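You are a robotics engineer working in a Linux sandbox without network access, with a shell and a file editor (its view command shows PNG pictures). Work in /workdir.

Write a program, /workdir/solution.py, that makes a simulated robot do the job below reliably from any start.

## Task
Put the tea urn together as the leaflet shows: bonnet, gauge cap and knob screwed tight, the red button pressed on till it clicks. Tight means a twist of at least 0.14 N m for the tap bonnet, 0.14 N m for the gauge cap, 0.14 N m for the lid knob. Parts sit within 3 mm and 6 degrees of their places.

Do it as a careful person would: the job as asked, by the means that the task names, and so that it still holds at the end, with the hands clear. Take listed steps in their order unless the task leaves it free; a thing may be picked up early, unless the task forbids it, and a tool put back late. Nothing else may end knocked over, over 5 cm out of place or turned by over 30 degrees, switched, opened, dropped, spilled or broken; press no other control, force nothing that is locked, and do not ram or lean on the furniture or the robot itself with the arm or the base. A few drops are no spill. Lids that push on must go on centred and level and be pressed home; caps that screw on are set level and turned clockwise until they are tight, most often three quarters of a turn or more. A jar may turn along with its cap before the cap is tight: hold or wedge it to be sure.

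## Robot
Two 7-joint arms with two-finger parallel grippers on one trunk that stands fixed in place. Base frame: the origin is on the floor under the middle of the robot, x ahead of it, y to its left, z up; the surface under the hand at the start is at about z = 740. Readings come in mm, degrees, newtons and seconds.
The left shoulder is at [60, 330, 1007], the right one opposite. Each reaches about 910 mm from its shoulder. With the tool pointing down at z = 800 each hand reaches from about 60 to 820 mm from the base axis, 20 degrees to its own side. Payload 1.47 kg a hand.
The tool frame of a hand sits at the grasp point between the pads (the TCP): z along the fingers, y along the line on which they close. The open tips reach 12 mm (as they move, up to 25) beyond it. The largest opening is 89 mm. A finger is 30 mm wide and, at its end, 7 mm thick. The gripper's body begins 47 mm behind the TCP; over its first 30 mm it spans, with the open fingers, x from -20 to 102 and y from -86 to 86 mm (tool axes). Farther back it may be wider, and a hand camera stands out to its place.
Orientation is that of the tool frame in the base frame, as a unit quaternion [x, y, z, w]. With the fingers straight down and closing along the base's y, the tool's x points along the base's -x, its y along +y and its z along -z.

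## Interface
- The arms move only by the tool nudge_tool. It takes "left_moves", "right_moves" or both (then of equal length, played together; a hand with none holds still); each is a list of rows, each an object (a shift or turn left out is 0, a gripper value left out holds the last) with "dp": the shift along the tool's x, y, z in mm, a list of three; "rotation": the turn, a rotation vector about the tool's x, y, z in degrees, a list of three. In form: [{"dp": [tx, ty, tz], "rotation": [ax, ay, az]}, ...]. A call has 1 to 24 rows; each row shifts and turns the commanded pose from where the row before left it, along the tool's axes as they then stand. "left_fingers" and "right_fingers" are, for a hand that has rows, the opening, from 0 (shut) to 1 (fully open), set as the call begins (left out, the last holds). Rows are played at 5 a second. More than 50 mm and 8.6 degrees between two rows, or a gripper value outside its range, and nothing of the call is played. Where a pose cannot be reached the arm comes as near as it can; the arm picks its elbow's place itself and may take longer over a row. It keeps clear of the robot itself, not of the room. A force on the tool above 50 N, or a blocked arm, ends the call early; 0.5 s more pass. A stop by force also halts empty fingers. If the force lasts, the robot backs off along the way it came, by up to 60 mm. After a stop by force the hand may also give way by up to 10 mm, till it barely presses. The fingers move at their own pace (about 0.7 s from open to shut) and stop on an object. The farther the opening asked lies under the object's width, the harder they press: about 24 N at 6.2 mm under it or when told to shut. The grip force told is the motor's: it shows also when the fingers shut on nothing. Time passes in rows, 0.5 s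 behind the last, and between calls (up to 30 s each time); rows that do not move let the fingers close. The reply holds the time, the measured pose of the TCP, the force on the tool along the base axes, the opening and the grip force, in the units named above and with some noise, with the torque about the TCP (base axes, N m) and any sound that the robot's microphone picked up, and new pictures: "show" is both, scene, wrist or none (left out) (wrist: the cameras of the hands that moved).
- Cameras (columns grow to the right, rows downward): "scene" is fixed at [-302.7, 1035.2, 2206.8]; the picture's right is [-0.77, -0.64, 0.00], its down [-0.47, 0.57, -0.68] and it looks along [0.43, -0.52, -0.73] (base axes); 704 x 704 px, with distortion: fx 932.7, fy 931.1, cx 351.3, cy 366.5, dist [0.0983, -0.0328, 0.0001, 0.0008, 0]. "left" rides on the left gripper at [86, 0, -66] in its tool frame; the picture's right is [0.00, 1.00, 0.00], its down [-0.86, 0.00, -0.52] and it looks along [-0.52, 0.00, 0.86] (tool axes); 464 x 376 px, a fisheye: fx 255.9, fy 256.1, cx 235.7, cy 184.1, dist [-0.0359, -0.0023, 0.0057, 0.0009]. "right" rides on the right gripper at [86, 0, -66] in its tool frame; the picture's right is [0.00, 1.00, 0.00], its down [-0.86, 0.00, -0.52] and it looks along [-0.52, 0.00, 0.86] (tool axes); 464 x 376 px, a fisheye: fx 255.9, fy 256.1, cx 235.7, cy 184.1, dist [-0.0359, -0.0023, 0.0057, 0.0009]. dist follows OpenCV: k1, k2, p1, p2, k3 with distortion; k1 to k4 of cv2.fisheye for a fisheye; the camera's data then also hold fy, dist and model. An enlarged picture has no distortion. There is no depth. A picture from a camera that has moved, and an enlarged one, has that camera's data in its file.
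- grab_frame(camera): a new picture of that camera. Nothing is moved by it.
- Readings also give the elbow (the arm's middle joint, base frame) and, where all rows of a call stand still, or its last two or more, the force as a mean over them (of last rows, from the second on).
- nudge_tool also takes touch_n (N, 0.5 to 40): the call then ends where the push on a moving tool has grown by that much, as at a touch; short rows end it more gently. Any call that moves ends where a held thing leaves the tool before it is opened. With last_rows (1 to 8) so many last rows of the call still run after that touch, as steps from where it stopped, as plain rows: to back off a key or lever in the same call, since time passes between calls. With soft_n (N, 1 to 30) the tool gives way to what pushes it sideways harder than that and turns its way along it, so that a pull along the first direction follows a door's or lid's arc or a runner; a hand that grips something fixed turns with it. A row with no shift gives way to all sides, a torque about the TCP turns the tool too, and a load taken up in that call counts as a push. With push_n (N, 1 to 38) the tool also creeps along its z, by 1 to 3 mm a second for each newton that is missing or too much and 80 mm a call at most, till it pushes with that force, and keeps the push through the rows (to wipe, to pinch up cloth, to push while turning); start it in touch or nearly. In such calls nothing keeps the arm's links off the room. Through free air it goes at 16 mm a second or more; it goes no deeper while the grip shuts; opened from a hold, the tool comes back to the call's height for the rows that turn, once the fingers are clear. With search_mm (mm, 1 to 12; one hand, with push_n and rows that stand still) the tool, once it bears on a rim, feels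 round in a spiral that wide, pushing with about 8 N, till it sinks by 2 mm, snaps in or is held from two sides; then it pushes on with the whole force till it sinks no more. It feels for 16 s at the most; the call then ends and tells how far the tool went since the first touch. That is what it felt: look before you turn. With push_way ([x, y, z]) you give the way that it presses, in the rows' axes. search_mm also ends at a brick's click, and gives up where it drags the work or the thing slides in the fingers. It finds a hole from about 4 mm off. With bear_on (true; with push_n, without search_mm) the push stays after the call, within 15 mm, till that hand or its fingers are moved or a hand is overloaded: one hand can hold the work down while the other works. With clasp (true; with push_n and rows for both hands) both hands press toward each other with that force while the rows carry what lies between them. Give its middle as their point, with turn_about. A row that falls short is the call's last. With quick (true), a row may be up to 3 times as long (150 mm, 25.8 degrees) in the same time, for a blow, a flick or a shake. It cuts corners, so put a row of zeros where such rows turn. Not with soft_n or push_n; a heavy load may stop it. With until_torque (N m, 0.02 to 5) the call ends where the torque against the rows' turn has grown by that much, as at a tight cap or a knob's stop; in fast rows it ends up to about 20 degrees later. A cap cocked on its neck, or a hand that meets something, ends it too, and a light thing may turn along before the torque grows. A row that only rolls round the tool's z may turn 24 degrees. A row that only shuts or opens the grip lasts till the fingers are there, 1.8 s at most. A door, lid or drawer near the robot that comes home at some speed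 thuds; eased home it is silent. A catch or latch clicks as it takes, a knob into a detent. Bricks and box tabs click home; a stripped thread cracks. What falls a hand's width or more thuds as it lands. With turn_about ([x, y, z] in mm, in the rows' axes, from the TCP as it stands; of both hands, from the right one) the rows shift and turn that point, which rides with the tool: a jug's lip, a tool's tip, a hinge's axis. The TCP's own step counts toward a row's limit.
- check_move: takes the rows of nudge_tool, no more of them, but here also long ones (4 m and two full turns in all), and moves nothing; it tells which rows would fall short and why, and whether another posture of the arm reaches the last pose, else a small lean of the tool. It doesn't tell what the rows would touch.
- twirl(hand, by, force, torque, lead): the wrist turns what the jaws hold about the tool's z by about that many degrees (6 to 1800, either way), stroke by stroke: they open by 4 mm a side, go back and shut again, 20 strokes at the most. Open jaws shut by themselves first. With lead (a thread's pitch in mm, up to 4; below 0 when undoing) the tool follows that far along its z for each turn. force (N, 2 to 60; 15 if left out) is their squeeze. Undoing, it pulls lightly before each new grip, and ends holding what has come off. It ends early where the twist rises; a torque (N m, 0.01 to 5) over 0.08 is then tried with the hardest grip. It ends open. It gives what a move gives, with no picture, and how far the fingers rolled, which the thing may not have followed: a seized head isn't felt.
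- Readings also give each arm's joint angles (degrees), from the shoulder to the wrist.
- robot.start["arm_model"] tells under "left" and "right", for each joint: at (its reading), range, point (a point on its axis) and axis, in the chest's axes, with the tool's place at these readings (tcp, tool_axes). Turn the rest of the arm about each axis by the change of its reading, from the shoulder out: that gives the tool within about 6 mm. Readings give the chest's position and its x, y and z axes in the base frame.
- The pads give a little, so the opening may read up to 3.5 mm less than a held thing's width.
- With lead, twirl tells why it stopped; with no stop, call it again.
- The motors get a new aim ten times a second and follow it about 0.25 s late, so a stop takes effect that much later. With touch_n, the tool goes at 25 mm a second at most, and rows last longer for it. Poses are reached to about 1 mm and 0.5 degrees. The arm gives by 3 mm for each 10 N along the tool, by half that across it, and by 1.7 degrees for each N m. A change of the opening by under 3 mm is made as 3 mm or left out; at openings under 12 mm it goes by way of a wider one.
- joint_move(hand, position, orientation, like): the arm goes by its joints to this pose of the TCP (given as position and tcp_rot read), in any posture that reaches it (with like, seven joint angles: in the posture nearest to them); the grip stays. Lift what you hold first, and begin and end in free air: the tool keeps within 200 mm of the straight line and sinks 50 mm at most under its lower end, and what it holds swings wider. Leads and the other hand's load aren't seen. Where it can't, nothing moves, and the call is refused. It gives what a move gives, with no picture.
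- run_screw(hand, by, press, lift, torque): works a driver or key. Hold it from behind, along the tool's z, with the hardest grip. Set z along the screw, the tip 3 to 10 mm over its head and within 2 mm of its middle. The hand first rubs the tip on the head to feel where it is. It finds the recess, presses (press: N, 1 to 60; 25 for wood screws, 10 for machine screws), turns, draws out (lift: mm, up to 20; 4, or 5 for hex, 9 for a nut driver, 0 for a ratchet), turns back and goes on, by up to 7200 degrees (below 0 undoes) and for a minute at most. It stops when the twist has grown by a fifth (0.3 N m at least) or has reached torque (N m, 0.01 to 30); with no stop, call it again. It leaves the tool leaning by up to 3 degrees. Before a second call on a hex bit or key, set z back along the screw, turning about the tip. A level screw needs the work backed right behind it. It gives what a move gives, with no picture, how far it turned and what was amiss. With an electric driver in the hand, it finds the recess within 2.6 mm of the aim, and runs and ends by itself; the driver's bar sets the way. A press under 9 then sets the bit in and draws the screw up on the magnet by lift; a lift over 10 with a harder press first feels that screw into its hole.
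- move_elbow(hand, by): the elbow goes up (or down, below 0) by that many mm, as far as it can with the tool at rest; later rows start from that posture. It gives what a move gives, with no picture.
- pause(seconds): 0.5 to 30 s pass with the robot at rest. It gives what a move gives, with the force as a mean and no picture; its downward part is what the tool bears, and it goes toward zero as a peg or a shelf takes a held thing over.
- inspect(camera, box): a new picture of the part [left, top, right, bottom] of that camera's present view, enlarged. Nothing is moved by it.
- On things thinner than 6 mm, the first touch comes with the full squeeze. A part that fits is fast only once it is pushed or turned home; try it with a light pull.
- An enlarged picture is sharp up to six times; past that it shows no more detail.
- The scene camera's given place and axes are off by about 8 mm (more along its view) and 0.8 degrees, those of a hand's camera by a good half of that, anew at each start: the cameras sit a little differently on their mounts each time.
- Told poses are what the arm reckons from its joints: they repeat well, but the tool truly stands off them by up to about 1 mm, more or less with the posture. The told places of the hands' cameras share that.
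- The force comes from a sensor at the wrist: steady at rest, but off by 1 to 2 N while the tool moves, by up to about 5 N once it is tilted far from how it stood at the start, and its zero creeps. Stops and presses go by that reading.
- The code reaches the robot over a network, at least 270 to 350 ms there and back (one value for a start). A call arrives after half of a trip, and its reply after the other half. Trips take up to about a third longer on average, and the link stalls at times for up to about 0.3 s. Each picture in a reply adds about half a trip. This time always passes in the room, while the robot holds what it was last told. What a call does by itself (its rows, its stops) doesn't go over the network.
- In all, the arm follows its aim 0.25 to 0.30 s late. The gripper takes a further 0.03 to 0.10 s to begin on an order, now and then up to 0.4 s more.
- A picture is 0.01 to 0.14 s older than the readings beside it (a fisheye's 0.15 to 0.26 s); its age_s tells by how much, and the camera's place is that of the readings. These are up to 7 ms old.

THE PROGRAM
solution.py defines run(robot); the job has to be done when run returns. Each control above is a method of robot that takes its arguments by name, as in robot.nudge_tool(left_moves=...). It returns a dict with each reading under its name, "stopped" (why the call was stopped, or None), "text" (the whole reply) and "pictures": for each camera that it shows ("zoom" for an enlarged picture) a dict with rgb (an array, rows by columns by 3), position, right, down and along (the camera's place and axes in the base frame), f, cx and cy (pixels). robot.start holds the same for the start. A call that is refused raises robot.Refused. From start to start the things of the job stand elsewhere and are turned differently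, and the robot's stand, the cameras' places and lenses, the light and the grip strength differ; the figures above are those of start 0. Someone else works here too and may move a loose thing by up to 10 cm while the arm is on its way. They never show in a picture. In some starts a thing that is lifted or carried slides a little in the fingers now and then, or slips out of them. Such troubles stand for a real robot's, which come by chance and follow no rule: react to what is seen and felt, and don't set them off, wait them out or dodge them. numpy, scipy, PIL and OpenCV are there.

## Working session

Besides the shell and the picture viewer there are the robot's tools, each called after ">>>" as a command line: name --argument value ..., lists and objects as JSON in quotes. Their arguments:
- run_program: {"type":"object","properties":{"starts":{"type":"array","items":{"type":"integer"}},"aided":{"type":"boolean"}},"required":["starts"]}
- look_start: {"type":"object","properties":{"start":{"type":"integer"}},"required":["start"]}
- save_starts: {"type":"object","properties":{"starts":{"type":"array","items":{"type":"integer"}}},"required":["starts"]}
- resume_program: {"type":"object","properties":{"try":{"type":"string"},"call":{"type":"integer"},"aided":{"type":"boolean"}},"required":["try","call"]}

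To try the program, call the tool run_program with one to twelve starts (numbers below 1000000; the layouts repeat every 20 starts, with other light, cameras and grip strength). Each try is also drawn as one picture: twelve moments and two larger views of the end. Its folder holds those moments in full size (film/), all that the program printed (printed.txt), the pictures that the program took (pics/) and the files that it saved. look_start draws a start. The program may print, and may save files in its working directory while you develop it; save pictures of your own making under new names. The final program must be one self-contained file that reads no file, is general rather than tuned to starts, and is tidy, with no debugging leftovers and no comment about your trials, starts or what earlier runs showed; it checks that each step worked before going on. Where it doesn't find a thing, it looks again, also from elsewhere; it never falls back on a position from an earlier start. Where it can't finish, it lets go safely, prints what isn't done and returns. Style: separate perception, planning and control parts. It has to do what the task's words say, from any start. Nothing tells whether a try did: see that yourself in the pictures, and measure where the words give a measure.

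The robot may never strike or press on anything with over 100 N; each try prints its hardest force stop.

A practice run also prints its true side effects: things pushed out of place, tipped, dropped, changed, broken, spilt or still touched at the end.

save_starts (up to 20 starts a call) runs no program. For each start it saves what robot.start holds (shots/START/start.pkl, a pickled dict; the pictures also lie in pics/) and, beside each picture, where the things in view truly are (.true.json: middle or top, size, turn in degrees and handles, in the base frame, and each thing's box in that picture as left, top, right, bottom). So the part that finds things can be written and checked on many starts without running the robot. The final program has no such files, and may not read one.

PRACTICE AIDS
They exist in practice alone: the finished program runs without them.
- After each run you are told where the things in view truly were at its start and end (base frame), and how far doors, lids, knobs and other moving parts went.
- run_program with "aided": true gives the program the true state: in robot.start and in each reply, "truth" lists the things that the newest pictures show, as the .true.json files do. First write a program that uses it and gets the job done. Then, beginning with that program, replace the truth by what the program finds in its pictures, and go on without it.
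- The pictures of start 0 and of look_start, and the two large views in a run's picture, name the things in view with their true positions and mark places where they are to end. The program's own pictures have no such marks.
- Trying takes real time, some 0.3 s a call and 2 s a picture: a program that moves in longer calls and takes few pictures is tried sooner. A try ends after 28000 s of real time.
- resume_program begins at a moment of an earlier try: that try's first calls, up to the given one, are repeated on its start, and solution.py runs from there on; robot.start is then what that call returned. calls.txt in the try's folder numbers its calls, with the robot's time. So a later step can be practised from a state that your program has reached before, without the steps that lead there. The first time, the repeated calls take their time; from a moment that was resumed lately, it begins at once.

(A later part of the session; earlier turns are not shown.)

View /workdir/view/a.png

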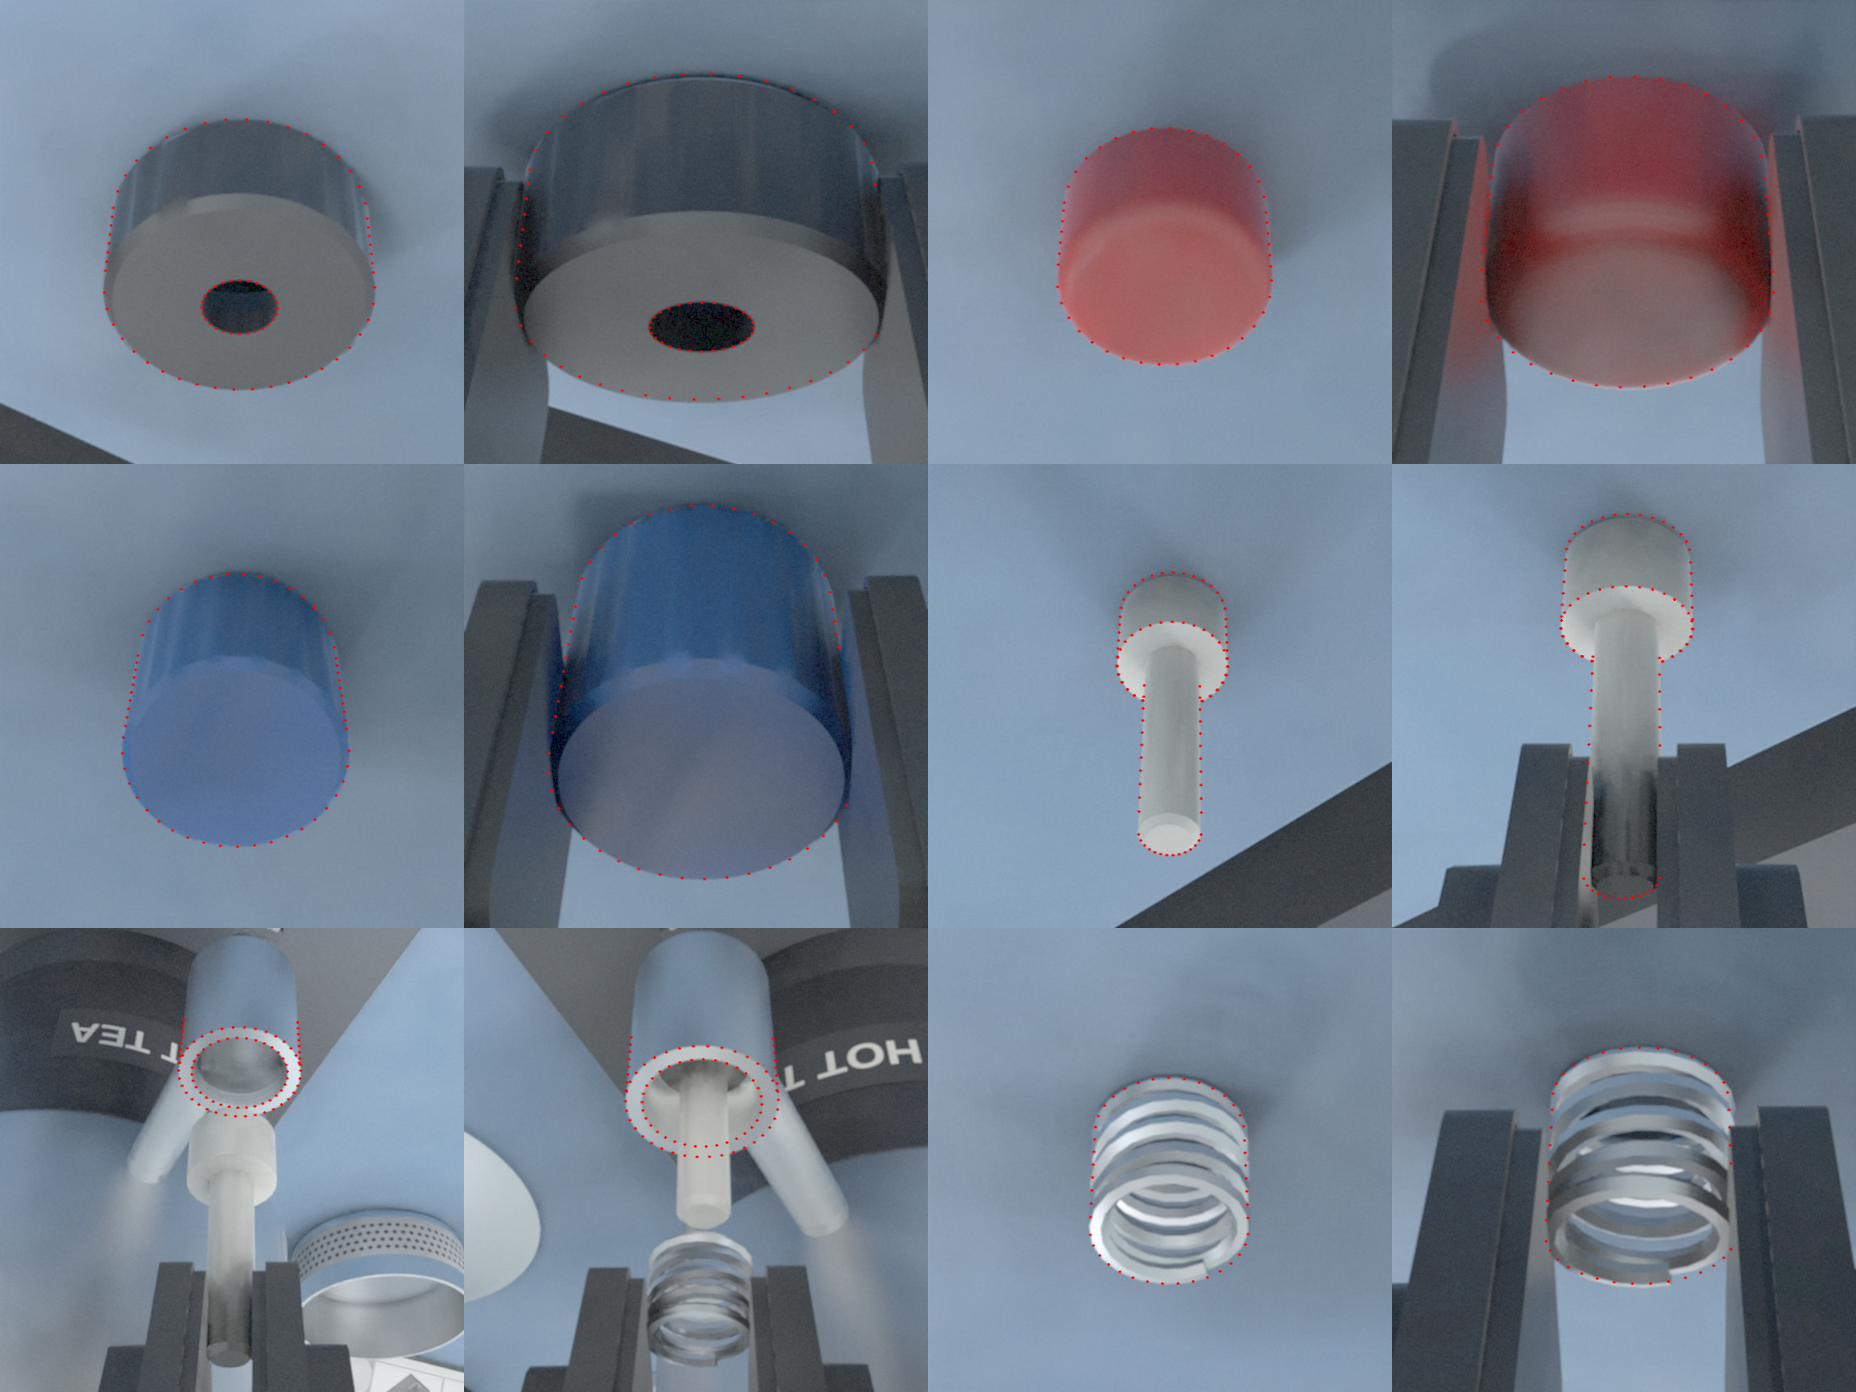

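```bash
cd /workdir; wc -l src/* exp/* tools/*; cat src/00_geometry.py
```

```text
   221 src/00_geometry.py
   177 src/10_models.py
   134 src/20_perception.py
   209 src/30_planning.py
   122 src/40_control.py
    84 src/50_job.py
    77 exp/dev.py
    11 exp/e1.py
    33 exp/e2.py
    34 exp/e3.py
    32 exp/e4.py
    37 exp/e5.py
    74 exp/eng0.py
    32 exp/kin0.py
    68 exp/lib0.py
    38 exp/m1.py
    58 exp/m2.py
   104 exp/percep_a.py
     1 exp/sc12.py
    19 exp/t1.py
    20 exp/t2.py
     9 tools/common.py
     5 tools/dev.sh
    75 tools/dims.py
    16 tools/dims2.py
     5 tools/lg.sh
     9 tools/m1.py
    53 tools/m2.py
     2 tools/mk.sh
    38 tools/mock.py
    14 tools/mont.py
    49 tools/off.py
    22 tools/plantest.py
    14 tools/survey.py
  1896 total
"""Puts the tea urn together in the leaflet's order.

Parts of this file: geometry, models, perception, planning, control, the job.
Units are mm, degrees, newtons and N m. A pose is a 4 x 4 matrix in the base frame.
"""
import itertools
import math
from dataclasses import dataclass, field
from functools import cached_property

import cv2
import numpy as np
from scipy.spatial.transform import Rotation

# ======================================================================================
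# Geometry
# ======================================================================================

UP = np.array([0.0, 0.0, 1.0])


def shift(x=0.0, y=0.0, z=0.0):
    pose = np.eye(4)
    pose[:3, 3] = x, y, z
    return pose


def turn(x=0.0, y=0.0, z=0.0):
    """The turn given by a rotation vector in degrees."""
    pose = np.eye(4)
    pose[:3, :3] = cv2.Rodrigues(np.radians([x, y, z]))[0]
    return pose


def nudge(values):
    """The pose of six values: a shift and a rotation vector."""
    return shift(*values[:3]) @ turn(*values[3:6])


def inverse(pose):
    return np.linalg.inv(pose)


def apply(pose, points):
    return np.asarray(points, float) @ pose[:3, :3].T + pose[:3, 3]


def place_of(pose):
    return pose[:3, 3].copy()


def rotation_of(pose):
    return np.degrees(Rotation.from_matrix(pose[:3, :3]).as_rotvec())


def yaw_of(pose):
    return math.degrees(math.atan2(pose[1, 0], pose[0, 0]))


def tilt_of(pose):
    return math.degrees(math.acos(np.clip(pose[2, 2], -1, 1)))


def wrap(angle, period=360.0):
    return (angle + period / 2) % period - period / 2


def norm(vector):
    return float(np.linalg.norm(vector))


def unit(vectors):
    return vectors / (np.linalg.norm(vectors, axis=-1, keepdims=True) + 1e-12)


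def blend(first, second, share):
    """The pose that lies this share of the straight way from one pose to another."""
    pose = first @ turn(*(share * rotation_of(inverse(first) @ second)))
    pose[:3, 3] = (1 - share) * first[:3, 3] + share * second[:3, 3]
    return pose


def mismatch(first, second):
    """How far two poses are apart, a degree counting as a millimetre and a half."""
    return max(norm((first - second)[:3, 3]), 1.5 * norm(rotation_of(inverse(first) @ second)))


def line(first, last, step, swivel=8.0):
    """Poses along the straight way, at most a step and a swivel apart, the first left out."""
    count = math.ceil(max(norm((last - first)[:3, 3]) / step, norm(rotation_of(inverse(first) @ last)) / swivel, 1))
    return [blend(first, last, (i + 1) / count) for i in range(count)]


def attitude(yaw, pitch=0.0):
    """Fingers down. At yaw 0 the camera is on the robot's side; pitch leans the hand to that side."""
    return turn(z=yaw) @ turn(y=180 - pitch)


@dataclass(frozen=True)
class Tube:
    """An upright cylinder, hollow if it has an inner radius."""
    outer: float
    low: float
    high: float
    inner: float = 0.0
    at: tuple = (0.0, 0.0)

    def distance(self, points):
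        radius = np.hypot(points[..., 0] - self.at[0], points[..., 1] - self.at[1])
        across = np.maximum(radius - self.outer, self.inner - radius) if self.inner else radius - self.outer
        along = np.maximum(self.low - points[..., 2], points[..., 2] - self.high)
        return np.hypot(np.maximum(across, 0), np.maximum(along, 0)) + np.minimum(np.maximum(across, along), 0)

    def outline(self, eye):
        """Its two flanks, as an eye at this place sees them."""
        towards = eye[:2] - self.at
        lean = math.acos(min(1.0, self.outer / max(norm(towards), 1e-6)))
        angles = math.atan2(towards[1], towards[0]) + np.array([-lean, lean])
        sides = np.add(self.at, self.outer * np.stack([np.cos(angles), np.sin(angles)], axis=1))
        return np.vstack([segment((*side, self.low), (*side, self.high)) for side in sides])

    def skin(self, step):
        return np.vstack([circle(self.outer, z, self.at, step)[:, :3] for z in spaced(self.low, self.high, step)])


@dataclass(frozen=True)
class Block:
    """A box given by its spans along x, y and z."""
    x: tuple
    y: tuple
    z: tuple

    def distance(self, points):
        spans = np.sort([self.x, self.y, self.z])
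        beyond = np.maximum(spans[:, 0] - points, points - spans[:, 1])
        return np.linalg.norm(np.maximum(beyond, 0), axis=-1) + np.minimum(beyond.max(axis=-1), 0)

    def skin(self, step):
        points = np.array(list(itertools.product(*(spaced(*span, step) for span in (self.x, self.y, self.z)))))
        return points[self.distance(points) > -1e-6]


@dataclass(frozen=True)
class Puck:
    """An upright cylinder with rounded edges, of which the outline shows."""
    outer: float
    low: float
    high: float
    rounding: float
    open_below: bool = False

    def outline(self, eye):
        rows = circle(self.outer, (self.low + self.high) / 2)
        outward = rows[:, :3] * (1, 1, 0) / self.outer
        towards = eye - rows[:, :3]
        slope = np.arctan2(-(towards * outward).sum(axis=1), towards[:, 2])
        rows[:, :3] = outward * (self.outer - self.rounding * (1 - np.cos(slope)))[:, None]
        rows[:, 2] = np.where(slope > 0, self.high - self.rounding, self.low + self.rounding) + self.rounding * np.sin(slope)
        flanks = Tube(self.outer, self.low + self.rounding, self.high - self.rounding).outline(eye)
        return np.vstack([rows[slope > 0] if self.open_below else rows, flanks])


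def spaced(first, last, step):
    return np.linspace(first, last, math.ceil(abs(last - first) / step) + 1)


def circle(radius, z, at=(0.0, 0.0), step=None):
    """Edge points of a level circle, as rows of place and direction."""
    count = math.ceil(2 * math.pi * radius / step) if step else int(24 + radius)
    angle = np.arange(count) * 2 * math.pi / count
    cos, sin = np.cos(angle), np.sin(angle)
    return np.stack([at[0] + radius * cos, at[1] + radius * sin, 0 * cos + z, -sin, cos, 0 * cos], axis=1)


def segment(first, last):
    first, last = np.array(first, float), np.array(last, float)
    count = int(4 + norm(last - first) / 4)
    shares = np.linspace(0.1, 0.9, count)[:, None]
    return np.hstack([first + shares * (last - first), np.tile(unit(last - first), (count, 1))])


def rectangle(x, y, z):
    corners = [(x[0], y[0], z), (x[1], y[0], z), (x[1], y[1], z), (x[0], y[1], z)]
    return np.vstack([segment(corners[i - 1], corners[i]) for i in range(4)])


@dataclass(frozen=True)
class Shape:
    """Solids (they hide things and are kept clear of) and the edges that show in pictures.

    Rounds are cylinders whose outlines show, wherever the eye is.
    """
    solids: list
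    edges: list = ()
    rounds: list = ()

    def distance(self, points):
        return np.min([solid.distance(points) for solid in self.solids], axis=0)

    def skin(self, step=8.0):
        return np.vstack([solid.skin(step) for solid in self.solids])

    @cached_property
    def size(self):
        """How far it reaches from its origin."""
        return float(np.linalg.norm(self.skin(40), axis=1).max())

    def outline(self, eye):
        """The edge points that an eye at this place in the shape's frame would look for."""
        return np.vstack([*self.edges, *(body.outline(eye) for body in self.rounds)])

    def hides(self, points, eye):
        """Which points this shape hides from the eye, all in its own frame."""
        ways = unit(eye - points)
        ends = np.linalg.norm(eye - points, axis=1) - 5
        gone, hidden = np.full(len(points), 1.0), np.zeros(len(points), bool)
        for _ in range(40):
            clear = self.distance(points + gone[:, None] * ways)
            hidden |= (clear < -0.15) & (gone < ends)
            gone += np.maximum(clear, 0.7)
        return hidden
```

```bash
cd /workdir; cat src/10_models.py; cat src/20_perception.py
```

```text
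# ======================================================================================
# Models: the urn, its parts and the hand
# ======================================================================================

TABLE = 740.0

# The urn's frame lies on the table under the middle of its body; the tap points along -x.
TAP, GAUGE, MIDDLE = (-140.0, 0.0), (0.0, -110.0), (0.0, 0.0)
TAP_TOP, GAUGE_TOP, RIM_TOP, LEDGE = 145.0, 256.0, 251.0, 232.0

URN_SOLIDS = [
    Block((-185, 85), (-80, 80), (0, 6)),
    Tube(75, 0, 110), Tube(75, 110, LEDGE, 72), Tube(83.5, 228, LEDGE, 72), Tube(83.5, 228, RIM_TOP, 81),
    Tube(13, 112, TAP_TOP, 9.5, TAP), Tube(6, 98, 112, 0, TAP), Block((-130, -70), (-7, 7), (116, 130)),
    Tube(11, 236, GAUGE_TOP, 7.2, GAUGE), Block((-5, 5), (-100, -82), (238, 247)),
    Tube(11, 103, 125, 7.2, GAUGE), Block((-4, 4), (-100, -72), (110, 120)),
]
RIM_EDGES = [circle(83.5, RIM_TOP), circle(72, LEDGE)]
TAP_EDGES = [circle(12.7, TAP_TOP, TAP), circle(9.8, TAP_TOP, TAP)]
GAUGE_EDGES = [circle(11, GAUGE_TOP, GAUGE), circle(7.2, GAUGE_TOP, GAUGE)]
PLATE_EDGES = ([segment((-185, -80, z), (-185, 80, z)) for z in (0, 6)]
               + [segment((-185, y, 6), (-60, y, 6)) for y in (-80, 80)])
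URN = Shape(URN_SOLIDS, RIM_EDGES + TAP_EDGES + GAUGE_EDGES + PLATE_EDGES)


def plain_cap(radius, height, hole=0.0):
    edges = [circle(radius - 0.5, height - 0.3), circle(radius, 0.3)] + ([circle(hole, height)] if hole else [])
    return Shape([Tube(radius, 0, height - 1, hole), Tube(radius - 0.5, 0, height - 0.3, hole)], edges,
                 [Tube(radius, 1, height - 1)])


def hub_disc(radius, height):
    return Shape([Tube(radius, 0, 3, 5), Tube(9, 0, height, 5)],
                 [circle(radius, 3), circle(9, height), circle(5, height)], [Tube(9, 3, height)])


def both(span):
    return span, (-span[1], -span[0])


PAN = Shape(
    [Block((-37.4, 37.4), (-27.9, 27.9), (0, 3))]
    + [Block(x, (-27.9, 27.9), (0, 20)) for x in both((34.5, 37.4))]
    + [Block((-37.4, 37.4), y, (0, 20)) for y in both((25, 27.9))],
    [rectangle((-37.4, 37.4), (-27.9, 27.9), z) for z in (0, 20)] + [rectangle((-34.5, 34.5), (-25, 25), 20)])
GRID = Shape(
    [Block((-33.5, 33.5), (-24, 24), (11, 14))]
    + [Block((-33.5, 33.5), y, (0, 14)) for y in both((21, 24))]
    + [Block(x, (-8, 8), (14, 27)) for x in both((29.5, 33.5))],
    [rectangle((-33.5, 33.5), (-24, 24), 14)] + [rectangle(x, (-8, 8), 27) for x in both((29.5, 33.5))])
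PLUNGER = Shape([Tube(8, 0, 12), Tube(4, 0, 45.5)], [circle(8, 0), circle(8, 12), circle(3.9, 45.5)],
                [Tube(8, 0, 12), Tube(4, 12, 45)])
SPRING = Shape([Tube(7.1, 0.8, 12.5, 5.4)], [circle(7.1, 12.5), circle(5.4, 12.5), circle(7.1, 1.2)], [Tube(7.1, 1, 12)])
GLASS = Shape([Tube(6, 0, 155, 3)], [circle(6, 155), circle(2.8, 155), circle(6, 0)], [Tube(6, 0, 155)])
HOLDER = Shape([Block((-25, 25), (-25, 25), (0, 35))], [rectangle((-25, 25), (-25, 25), 35)])
STEM = Shape([Tube(25, 0, 5), Tube(13, 52, 55), Tube(4.4, 0, 118), Tube(3, 0, 122)],
             [circle(25, 5), circle(13, 55), circle(3, 122)], [Tube(4.4, 12, 52), Tube(4.4, 55, 118)])
BASKET = Shape([Tube(55, 0, 45, 53), Tube(55, 0, 3.5, 5)], [circle(55, 45), circle(4.9, 3.5), circle(55, 0)])
RING = Shape([Tube(79.5, 0, 10, 72)], [circle(radius, z) for radius in (72, 79.5) for z in (0, 10)])
LID = Shape([Tube(79.7, 0, 3), Tube(40, 0, 14), Tube(10, 0, 29), Tube(2.5, 0, 39)],
            [circle(79.7, 3), circle(10, 29), circle(2.5, 39)], [Tube(10, 19, 29), Tube(2.5, 29, 39)])


def placed(shape, x, y, z):
    """The same shape at another place."""
    def moved(solid):
        if isinstance(solid, Block):
            return Block(*(tuple(np.add(span, by)) for span, by in ((solid.x, x), (solid.y, y), (solid.z, z))))
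        return Tube(solid.outer, solid.low + z, solid.high + z, solid.inner, (solid.at[0] + x, solid.at[1] + y))

    return Shape([*map(moved, shape.solids)], [rows + (x, y, z, 0, 0, 0) for rows in shape.edges],
                 [*map(moved, shape.rounds)])


def post(radius, top, at, length, chamfer):
    """The upper end of an upright rod."""
    rod = Tube(radius, top - length, top - 2 * chamfer - 0.5, 0, at)
    return Shape([rod, Tube(radius - chamfer, top - length, top, 0, at)], [circle(radius - chamfer, top, at)], [rod])


# What a part has to meet on the urn, in the urn's frame.
PLATE = Shape([Block((-185, -100), (-80, 80), (0, 6))], PLATE_EDGES)
PAN_IN_PLACE = placed(PAN, *TAP, 6)
TAP_MOUTH = Shape([Tube(12.7, 128, TAP_TOP, 9.8, TAP)], TAP_EDGES, [Tube(12.7, 128, TAP_TOP, 0, TAP)])
PLUNGER_TIP = post(4, 168, TAP, 16, 0.7)
GAUGE_MOUTH = Shape([Tube(11, 240, GAUGE_TOP, 7.2, GAUGE)], GAUGE_EDGES, [Tube(11, 240, GAUGE_TOP, 0, GAUGE)])
RIM = Shape([Tube(83.5, 228, RIM_TOP, 81), Tube(83.5, 228, LEDGE, 72)], RIM_EDGES)
STEM_TIP = post(4.4, 232, MIDDLE, 12, 1.4)
STUD = Shape([Tube(10, 261, 271), Tube(2.5, 271, 281)], [circle(10, 271), circle(2.5, 281)], [Tube(2.5, 271, 281)])


@dataclass(frozen=True, eq=False)
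class Part:
    """A part of the urn. Its frame lies in the middle of its foot."""
    name: str
    shape: Shape
    radius: float
    height: float
    site: tuple            # where its foot belongs, in the urn's frame
    guide: Shape           # what it meets on its way there
    mouth: float           # how high its foot is when it meets that
    width: float           # what the pads take between them
    floor: float           # how far down on it the finger tips may reach
    pitches: tuple         # how far the hand may lean while it holds it
    grips: tuple = ((0.0, 0.0),)
    oblong: bool = False
    stands: float = 0.0    # height of its foot above the table while it waits
    drop: float = 0.0      # how far above its site the fingers have to let it go
    aside: float = 0.0     # how far it is held aside so that it doesn't hide its guide

    @cached_property
    def skin(self):
        return self.shape.skin()

    @property
    def hover(self):
        """Where it is held, from its site, while the hand looks at both."""
        foot = 290 if self.aside else self.mouth + 12 + 0.4 * self.radius
        return np.array([-30.0 * self.oblong, 0, foot - self.site[2]])

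    @property
    def entry(self):
        """From where the hand comes to that place: the pan and its grid go in under the tap."""
        return np.array([-32.0 * self.oblong, 0, 0])


def wall_grips(radius):
    return (0, radius), (0, -radius)


LEANING, ANY_LEAN = (10, 18), (0, 12, 24)
PARTS = [
    Part("drip pan", PAN, 47, 20, (*TAP, 6), PLATE, 12, 56, 9, (32,), ((-29, 0),), oblong=True),
    Part("drip grid", GRID, 41, 27, (*TAP, 10), PAN_IN_PLACE, 26, 16, 18.3, (28,), ((-31.5, 0),), oblong=True),
    Part("tap plunger", PLUNGER, 8, 46, (*TAP, 122), TAP_MOUTH, TAP_TOP, 8, 30, LEANING),
    Part("tap spring", SPRING, 7.5, 13, (*TAP, 134), PLUNGER_TIP, 168, 14, 5, LEANING, drop=8),
    Part("tap bonnet", plain_cap(17, 16, 4.5), 17, 16, (*TAP, 133), PLUNGER_TIP, 168, 34, 2.5, LEANING),
    Part("red tap button", plain_cap(11, 14), 11, 14, (*TAP, 158), PLUNGER_TIP, 168, 22, 3, LEANING),
    Part("gauge tube", GLASS, 6, 155, (*GAUGE, 108), GAUGE_MOUTH, GAUGE_TOP, 12, 141, ANY_LEAN, stands=5, drop=9),
    Part("gauge cap", plain_cap(15, 28), 15, 28, (*GAUGE, 244), GAUGE_MOUTH, 264, 30, 12, ANY_LEAN),
    Part("pump stem", STEM, 25, 122, (*MIDDLE, 110), RIM, RIM_TOP, 9, 100, ANY_LEAN),
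    Part("leaf basket", BASKET, 55.5, 45, (*MIDDLE, 165), STEM_TIP, 232, 2, 34, (0,), wall_grips(54), drop=15,
         aside=60),
    Part("white filter disc", hub_disc(49, 32), 49, 32, (*MIDDLE, 168), STEM_TIP, 232, 18, 17, (0,), aside=55),
    Part("water spreader", hub_disc(57, 16), 57, 16, (*MIDDLE, 210), STEM_TIP, 232, 18, 5, (0, 12), aside=60),
    Part("sealing ring", RING, 79.5, 10, (*MIDDLE, LEDGE), RIM, RIM_TOP, 7.5, 3, (0,), wall_grips(75.7), drop=17),
    Part("urn lid", LID, 79.7, 39, (*MIDDLE, 242), RIM, RIM_TOP, 20, 19, (0, 12), aside=35),
    Part("lid knob", plain_cap(18, 22), 18, 22, (*MIDDLE, 271), STUD, 281, 36, 5, ANY_LEAN),
]
(DRIP_PAN, DRIP_GRID, TAP_PLUNGER, TAP_SPRING, TAP_BONNET, TAP_BUTTON, GAUGE_TUBE, GAUGE_CAP, PUMP_STEM,
 LEAF_BASKET, FILTER_DISC, SPREADER, SEALING_RING, URN_LID, LID_KNOB) = PARTS

CAMERA_PLACE = np.array([86.0, 0.0, -66.0])
FULL_OPENING = 88.8
PAD_HALF_WIDTH = 16.0


def tip_reach(gap):
    """How far the finger tips reach beyond the TCP: they swing on links 55 mm long."""
    return math.sqrt(55 ** 2 - (35.5 - (FULL_OPENING - gap) / 2) ** 2) - 30.0


def hand_shape(gap):
    """The gripper with its camera, in the tool frame."""
    tip, side = tip_reach(gap), gap / 2
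    solids = [Block((-26, 26), (-51, 51), (-85, -47)), Block((-37, 37), (-51, 51), (-185, -85)),
              Block((-56, -32), (-17, 17), (-120, -83)), Block((90, 110), (-13, 13), (-100, -67)),
              Block((37, 90), (-13, 13), (-125, -80))]
    joint, knuckle = np.array([side + 11, tip - 47]), np.array([48 + 0.385 * gap, -44 - 0.34 * gap])
    solids += [Block((-16, 16), y, (tip - 41, tip)) for y in both((side, side + 7))]
    solids += [Block((-11, 11), y, (tip - 54, tip - 9)) for y in both((side, side + 14))]
    for share in np.linspace(0, 1, 4):
        y, z = joint + share * (knuckle - joint)
        solids += [Block((-10, 10), span, (z - 12, z + 7)) for span in both((y - 7, y + 7))]
    return Shape(solids)


# ======================================================================================
# Perception: fitting the models' edges to pictures
# ======================================================================================

class View:
    """One picture with its camera."""

    def __init__(self, picture, tool, mount, blockers=()):
        self.rgb = picture["rgb"]
        self.fisheye = picture.get("model") == "fisheye"
        self.focal = np.array([picture["f"], picture.get("fy", picture["f"])])
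        self.centre = np.array([picture["cx"], picture["cy"]])
        self.bend = picture.get("dist")
        self.told = shift(*apply(tool, CAMERA_PLACE))
        self.told[:3, :3] = Rotation.from_matrix(np.stack([picture[k] for k in ("right", "down", "along")], 1)).as_matrix()
        self.pose = self.told @ mount
        self.blockers = list(blockers)
        self.grain = 1.0 if self.fisheye else 1.6
        self.image = cv2.GaussianBlur(np.sqrt(self.rgb.astype(np.float32) * 255), (0, 0), 0.75 * self.grain)
        steps = np.linalg.norm(self.image[:, 1:] - self.image[:, :-1], axis=2)
        self.noise = max(float(np.percentile(steps, 35)), 0.3)

    def pixels(self, points):
        """Where points given in the camera's frame show."""
        if self.fisheye:
            off = np.hypot(points[..., 0], points[..., 1]) + 1e-9
            angle = np.arctan2(off, points[..., 2])
            flat = points[..., :2] * (angle * np.polyval([*self.bend[::-1], 1], angle ** 2) / off)[..., None]
        else:
            flat = points[..., :2] / np.maximum(points[..., 2:], 1.0)
        return flat * self.focal + self.centre

    def project(self, points):
        return self.pixels(apply(inverse(self.pose), points))

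    def inside(self, pixels, margin=3):
        height, width = self.rgb.shape[:2]
        within = (pixels > margin).all(-1) & (pixels < (width - 1 - margin, height - 1 - margin)).all(-1)
        return within & (np.linalg.norm(pixels - self.centre, axis=-1) < 250) if self.fisheye else within

    def edge_points(self, shape, pose):
        """The shape's edge points, in its own frame, that this view should show."""
        eye = apply(inverse(pose), place_of(self.pose))
        rows = shape.outline(eye)
        rows = rows[self.inside(self.project(apply(pose, rows[:, :3])))]
        for blocker, where in [(shape, pose), *self.blockers]:
            back = inverse(where)
            rows = rows[~blocker.hides(apply(back @ pose, rows[:, :3]), apply(back, place_of(self.pose)))]
        return rows

    def nearest_edges(self, pixels, normals, reach):
        """How far along each normal the best edge lies, and how far it stands out of the noise."""
        offsets = np.arange(-reach - 1, reach + 1.01, 0.5) * self.grain
        spots = (pixels[:, None] + normals[:, None] * offsets[:, None]).astype(np.float32)
        along = np.stack([-normals[:, 1], normals[:, 0]], 1)[:, None].astype(np.float32) * self.grain
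        profile = sum(cv2.remap(self.image, spots + k * along, None, cv2.INTER_CUBIC, borderMode=cv2.BORDER_REPLICATE)
                      for k in (-1, 0, 1)) / 3
        slope = np.linalg.norm(profile[:, 2:] - profile[:, :-2], axis=2) / self.grain
        before, here, after, offsets = slope[:, :-2], slope[:, 1:-1], slope[:, 2:], offsets[2:-2]
        merit = here * (here >= after) * (here > before) * np.exp(-0.5 * (offsets / (0.6 * reach * self.grain)) ** 2)
        best = np.arange(len(pixels)), merit.argmax(axis=1)
        fine = 0.25 * (before[best] - after[best]) / np.minimum(before[best] - 2 * here[best] + after[best], -1e-6)
        found = merit[best] > 0
        return (offsets[best[1]] / self.grain + fine) * found, here[best] * found / self.noise


@dataclass
class Fit:
    values: np.ndarray
    doubt: np.ndarray
    support: float


def fit_edges(sightings, model, spread, reaches=(6, 4, 3, 2, 1.5)):
    """Finds the values for which the shapes' edges lie on the edges in the pictures.

    Sightings are pairs of view and shape. model(values) sets the views' poses, if it has a say in
    them, and gives each shape's pose. The values start at zero and are expected within their spread.
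    """
    spread = np.array(spread, float)
    values = np.zeros(len(spread))

    def project(trial, ahead=0.0):
        return [view.project(apply(pose, rows[:, :3] + ahead * rows[:, 3:])) / view.grain
                for (view, _), pose, rows in zip(sightings, model(trial), edges)]

    for reach in reaches:
        edges = [view.edge_points(shape, pose) for (view, shape), pose in zip(sightings, model(values))]
        if sum(map(len, edges)) < 12:
            return Fit(values, spread, 0.0)
        pixels = project(values)
        normals = [unit(ahead - here)[:, ::-1] * (1, -1) for here, ahead in zip(pixels, project(values, 0.1))]
        found = [view.nearest_edges(here * view.grain, normal, reach)
                 for (view, _), here, normal in zip(sightings, pixels, normals) if len(here)]
        offsets, strengths = (np.concatenate(column) for column in zip(*found))
        pixels, normals = np.vstack(pixels), np.vstack(normals)
        slopes = np.stack([((np.vstack(project(values + step)) - pixels) * normals).sum(1) / 0.01
                           for step in 0.01 * np.eye(len(values))], axis=1)
        trust = np.clip(strengths / 3 - 0.6, 0, 1)
        step = np.zeros(len(values))
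        for _ in range(6):
            misses = offsets - slopes @ step
            weights = trust / (1 + (misses / (0.25 * reach)) ** 2) ** 2
            normal_matrix = slopes.T @ (slopes * weights[:, None]) + np.diag(spread ** -2)
            step = np.linalg.solve(normal_matrix, slopes.T @ (weights * offsets) - values / spread ** 2)
        values = values + step
    model(values)
    return Fit(values, np.sqrt(np.diag(np.linalg.inv(normal_matrix))), float(np.mean(trust * (abs(misses) < 0.9))))


def refine(views, shape, pose, spread, reaches=(12, 8, 6, 4, 3, 2, 1.5)):
    """Fits a shape's pose. The spread tells how far it may shift along and turn about its own axes."""
    free = np.flatnonzero(spread)

    def moved(values):
        return pose @ nudge(np.eye(6)[free].T @ values)

    fit = fit_edges([(view, shape) for view in views], lambda values: [moved(values)] * len(views),
                    np.array(spread)[free], reaches)
    return moved(fit.values), fit.support


def calibrate(views, urn):
    """How a camera sits on its mount, and where the urn stands, from views of the urn from all sides."""
    def model(values):
        for view in views:
            view.pose = view.told @ nudge(values[:6])
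        return [urn @ nudge([*values[6:8], 0, 0, 0, values[8]])] * len(views)

    fit = fit_edges([(view, URN) for view in views], model, (6, 6, 6, 0.6, 0.6, 0.6, 5, 5, 2),
                    (20, 16, 12, 8, 6, 4, 3, 2, 1.5, 1.5))
    return nudge(fit.values[:6]), model(fit.values)[0], fit.support
```

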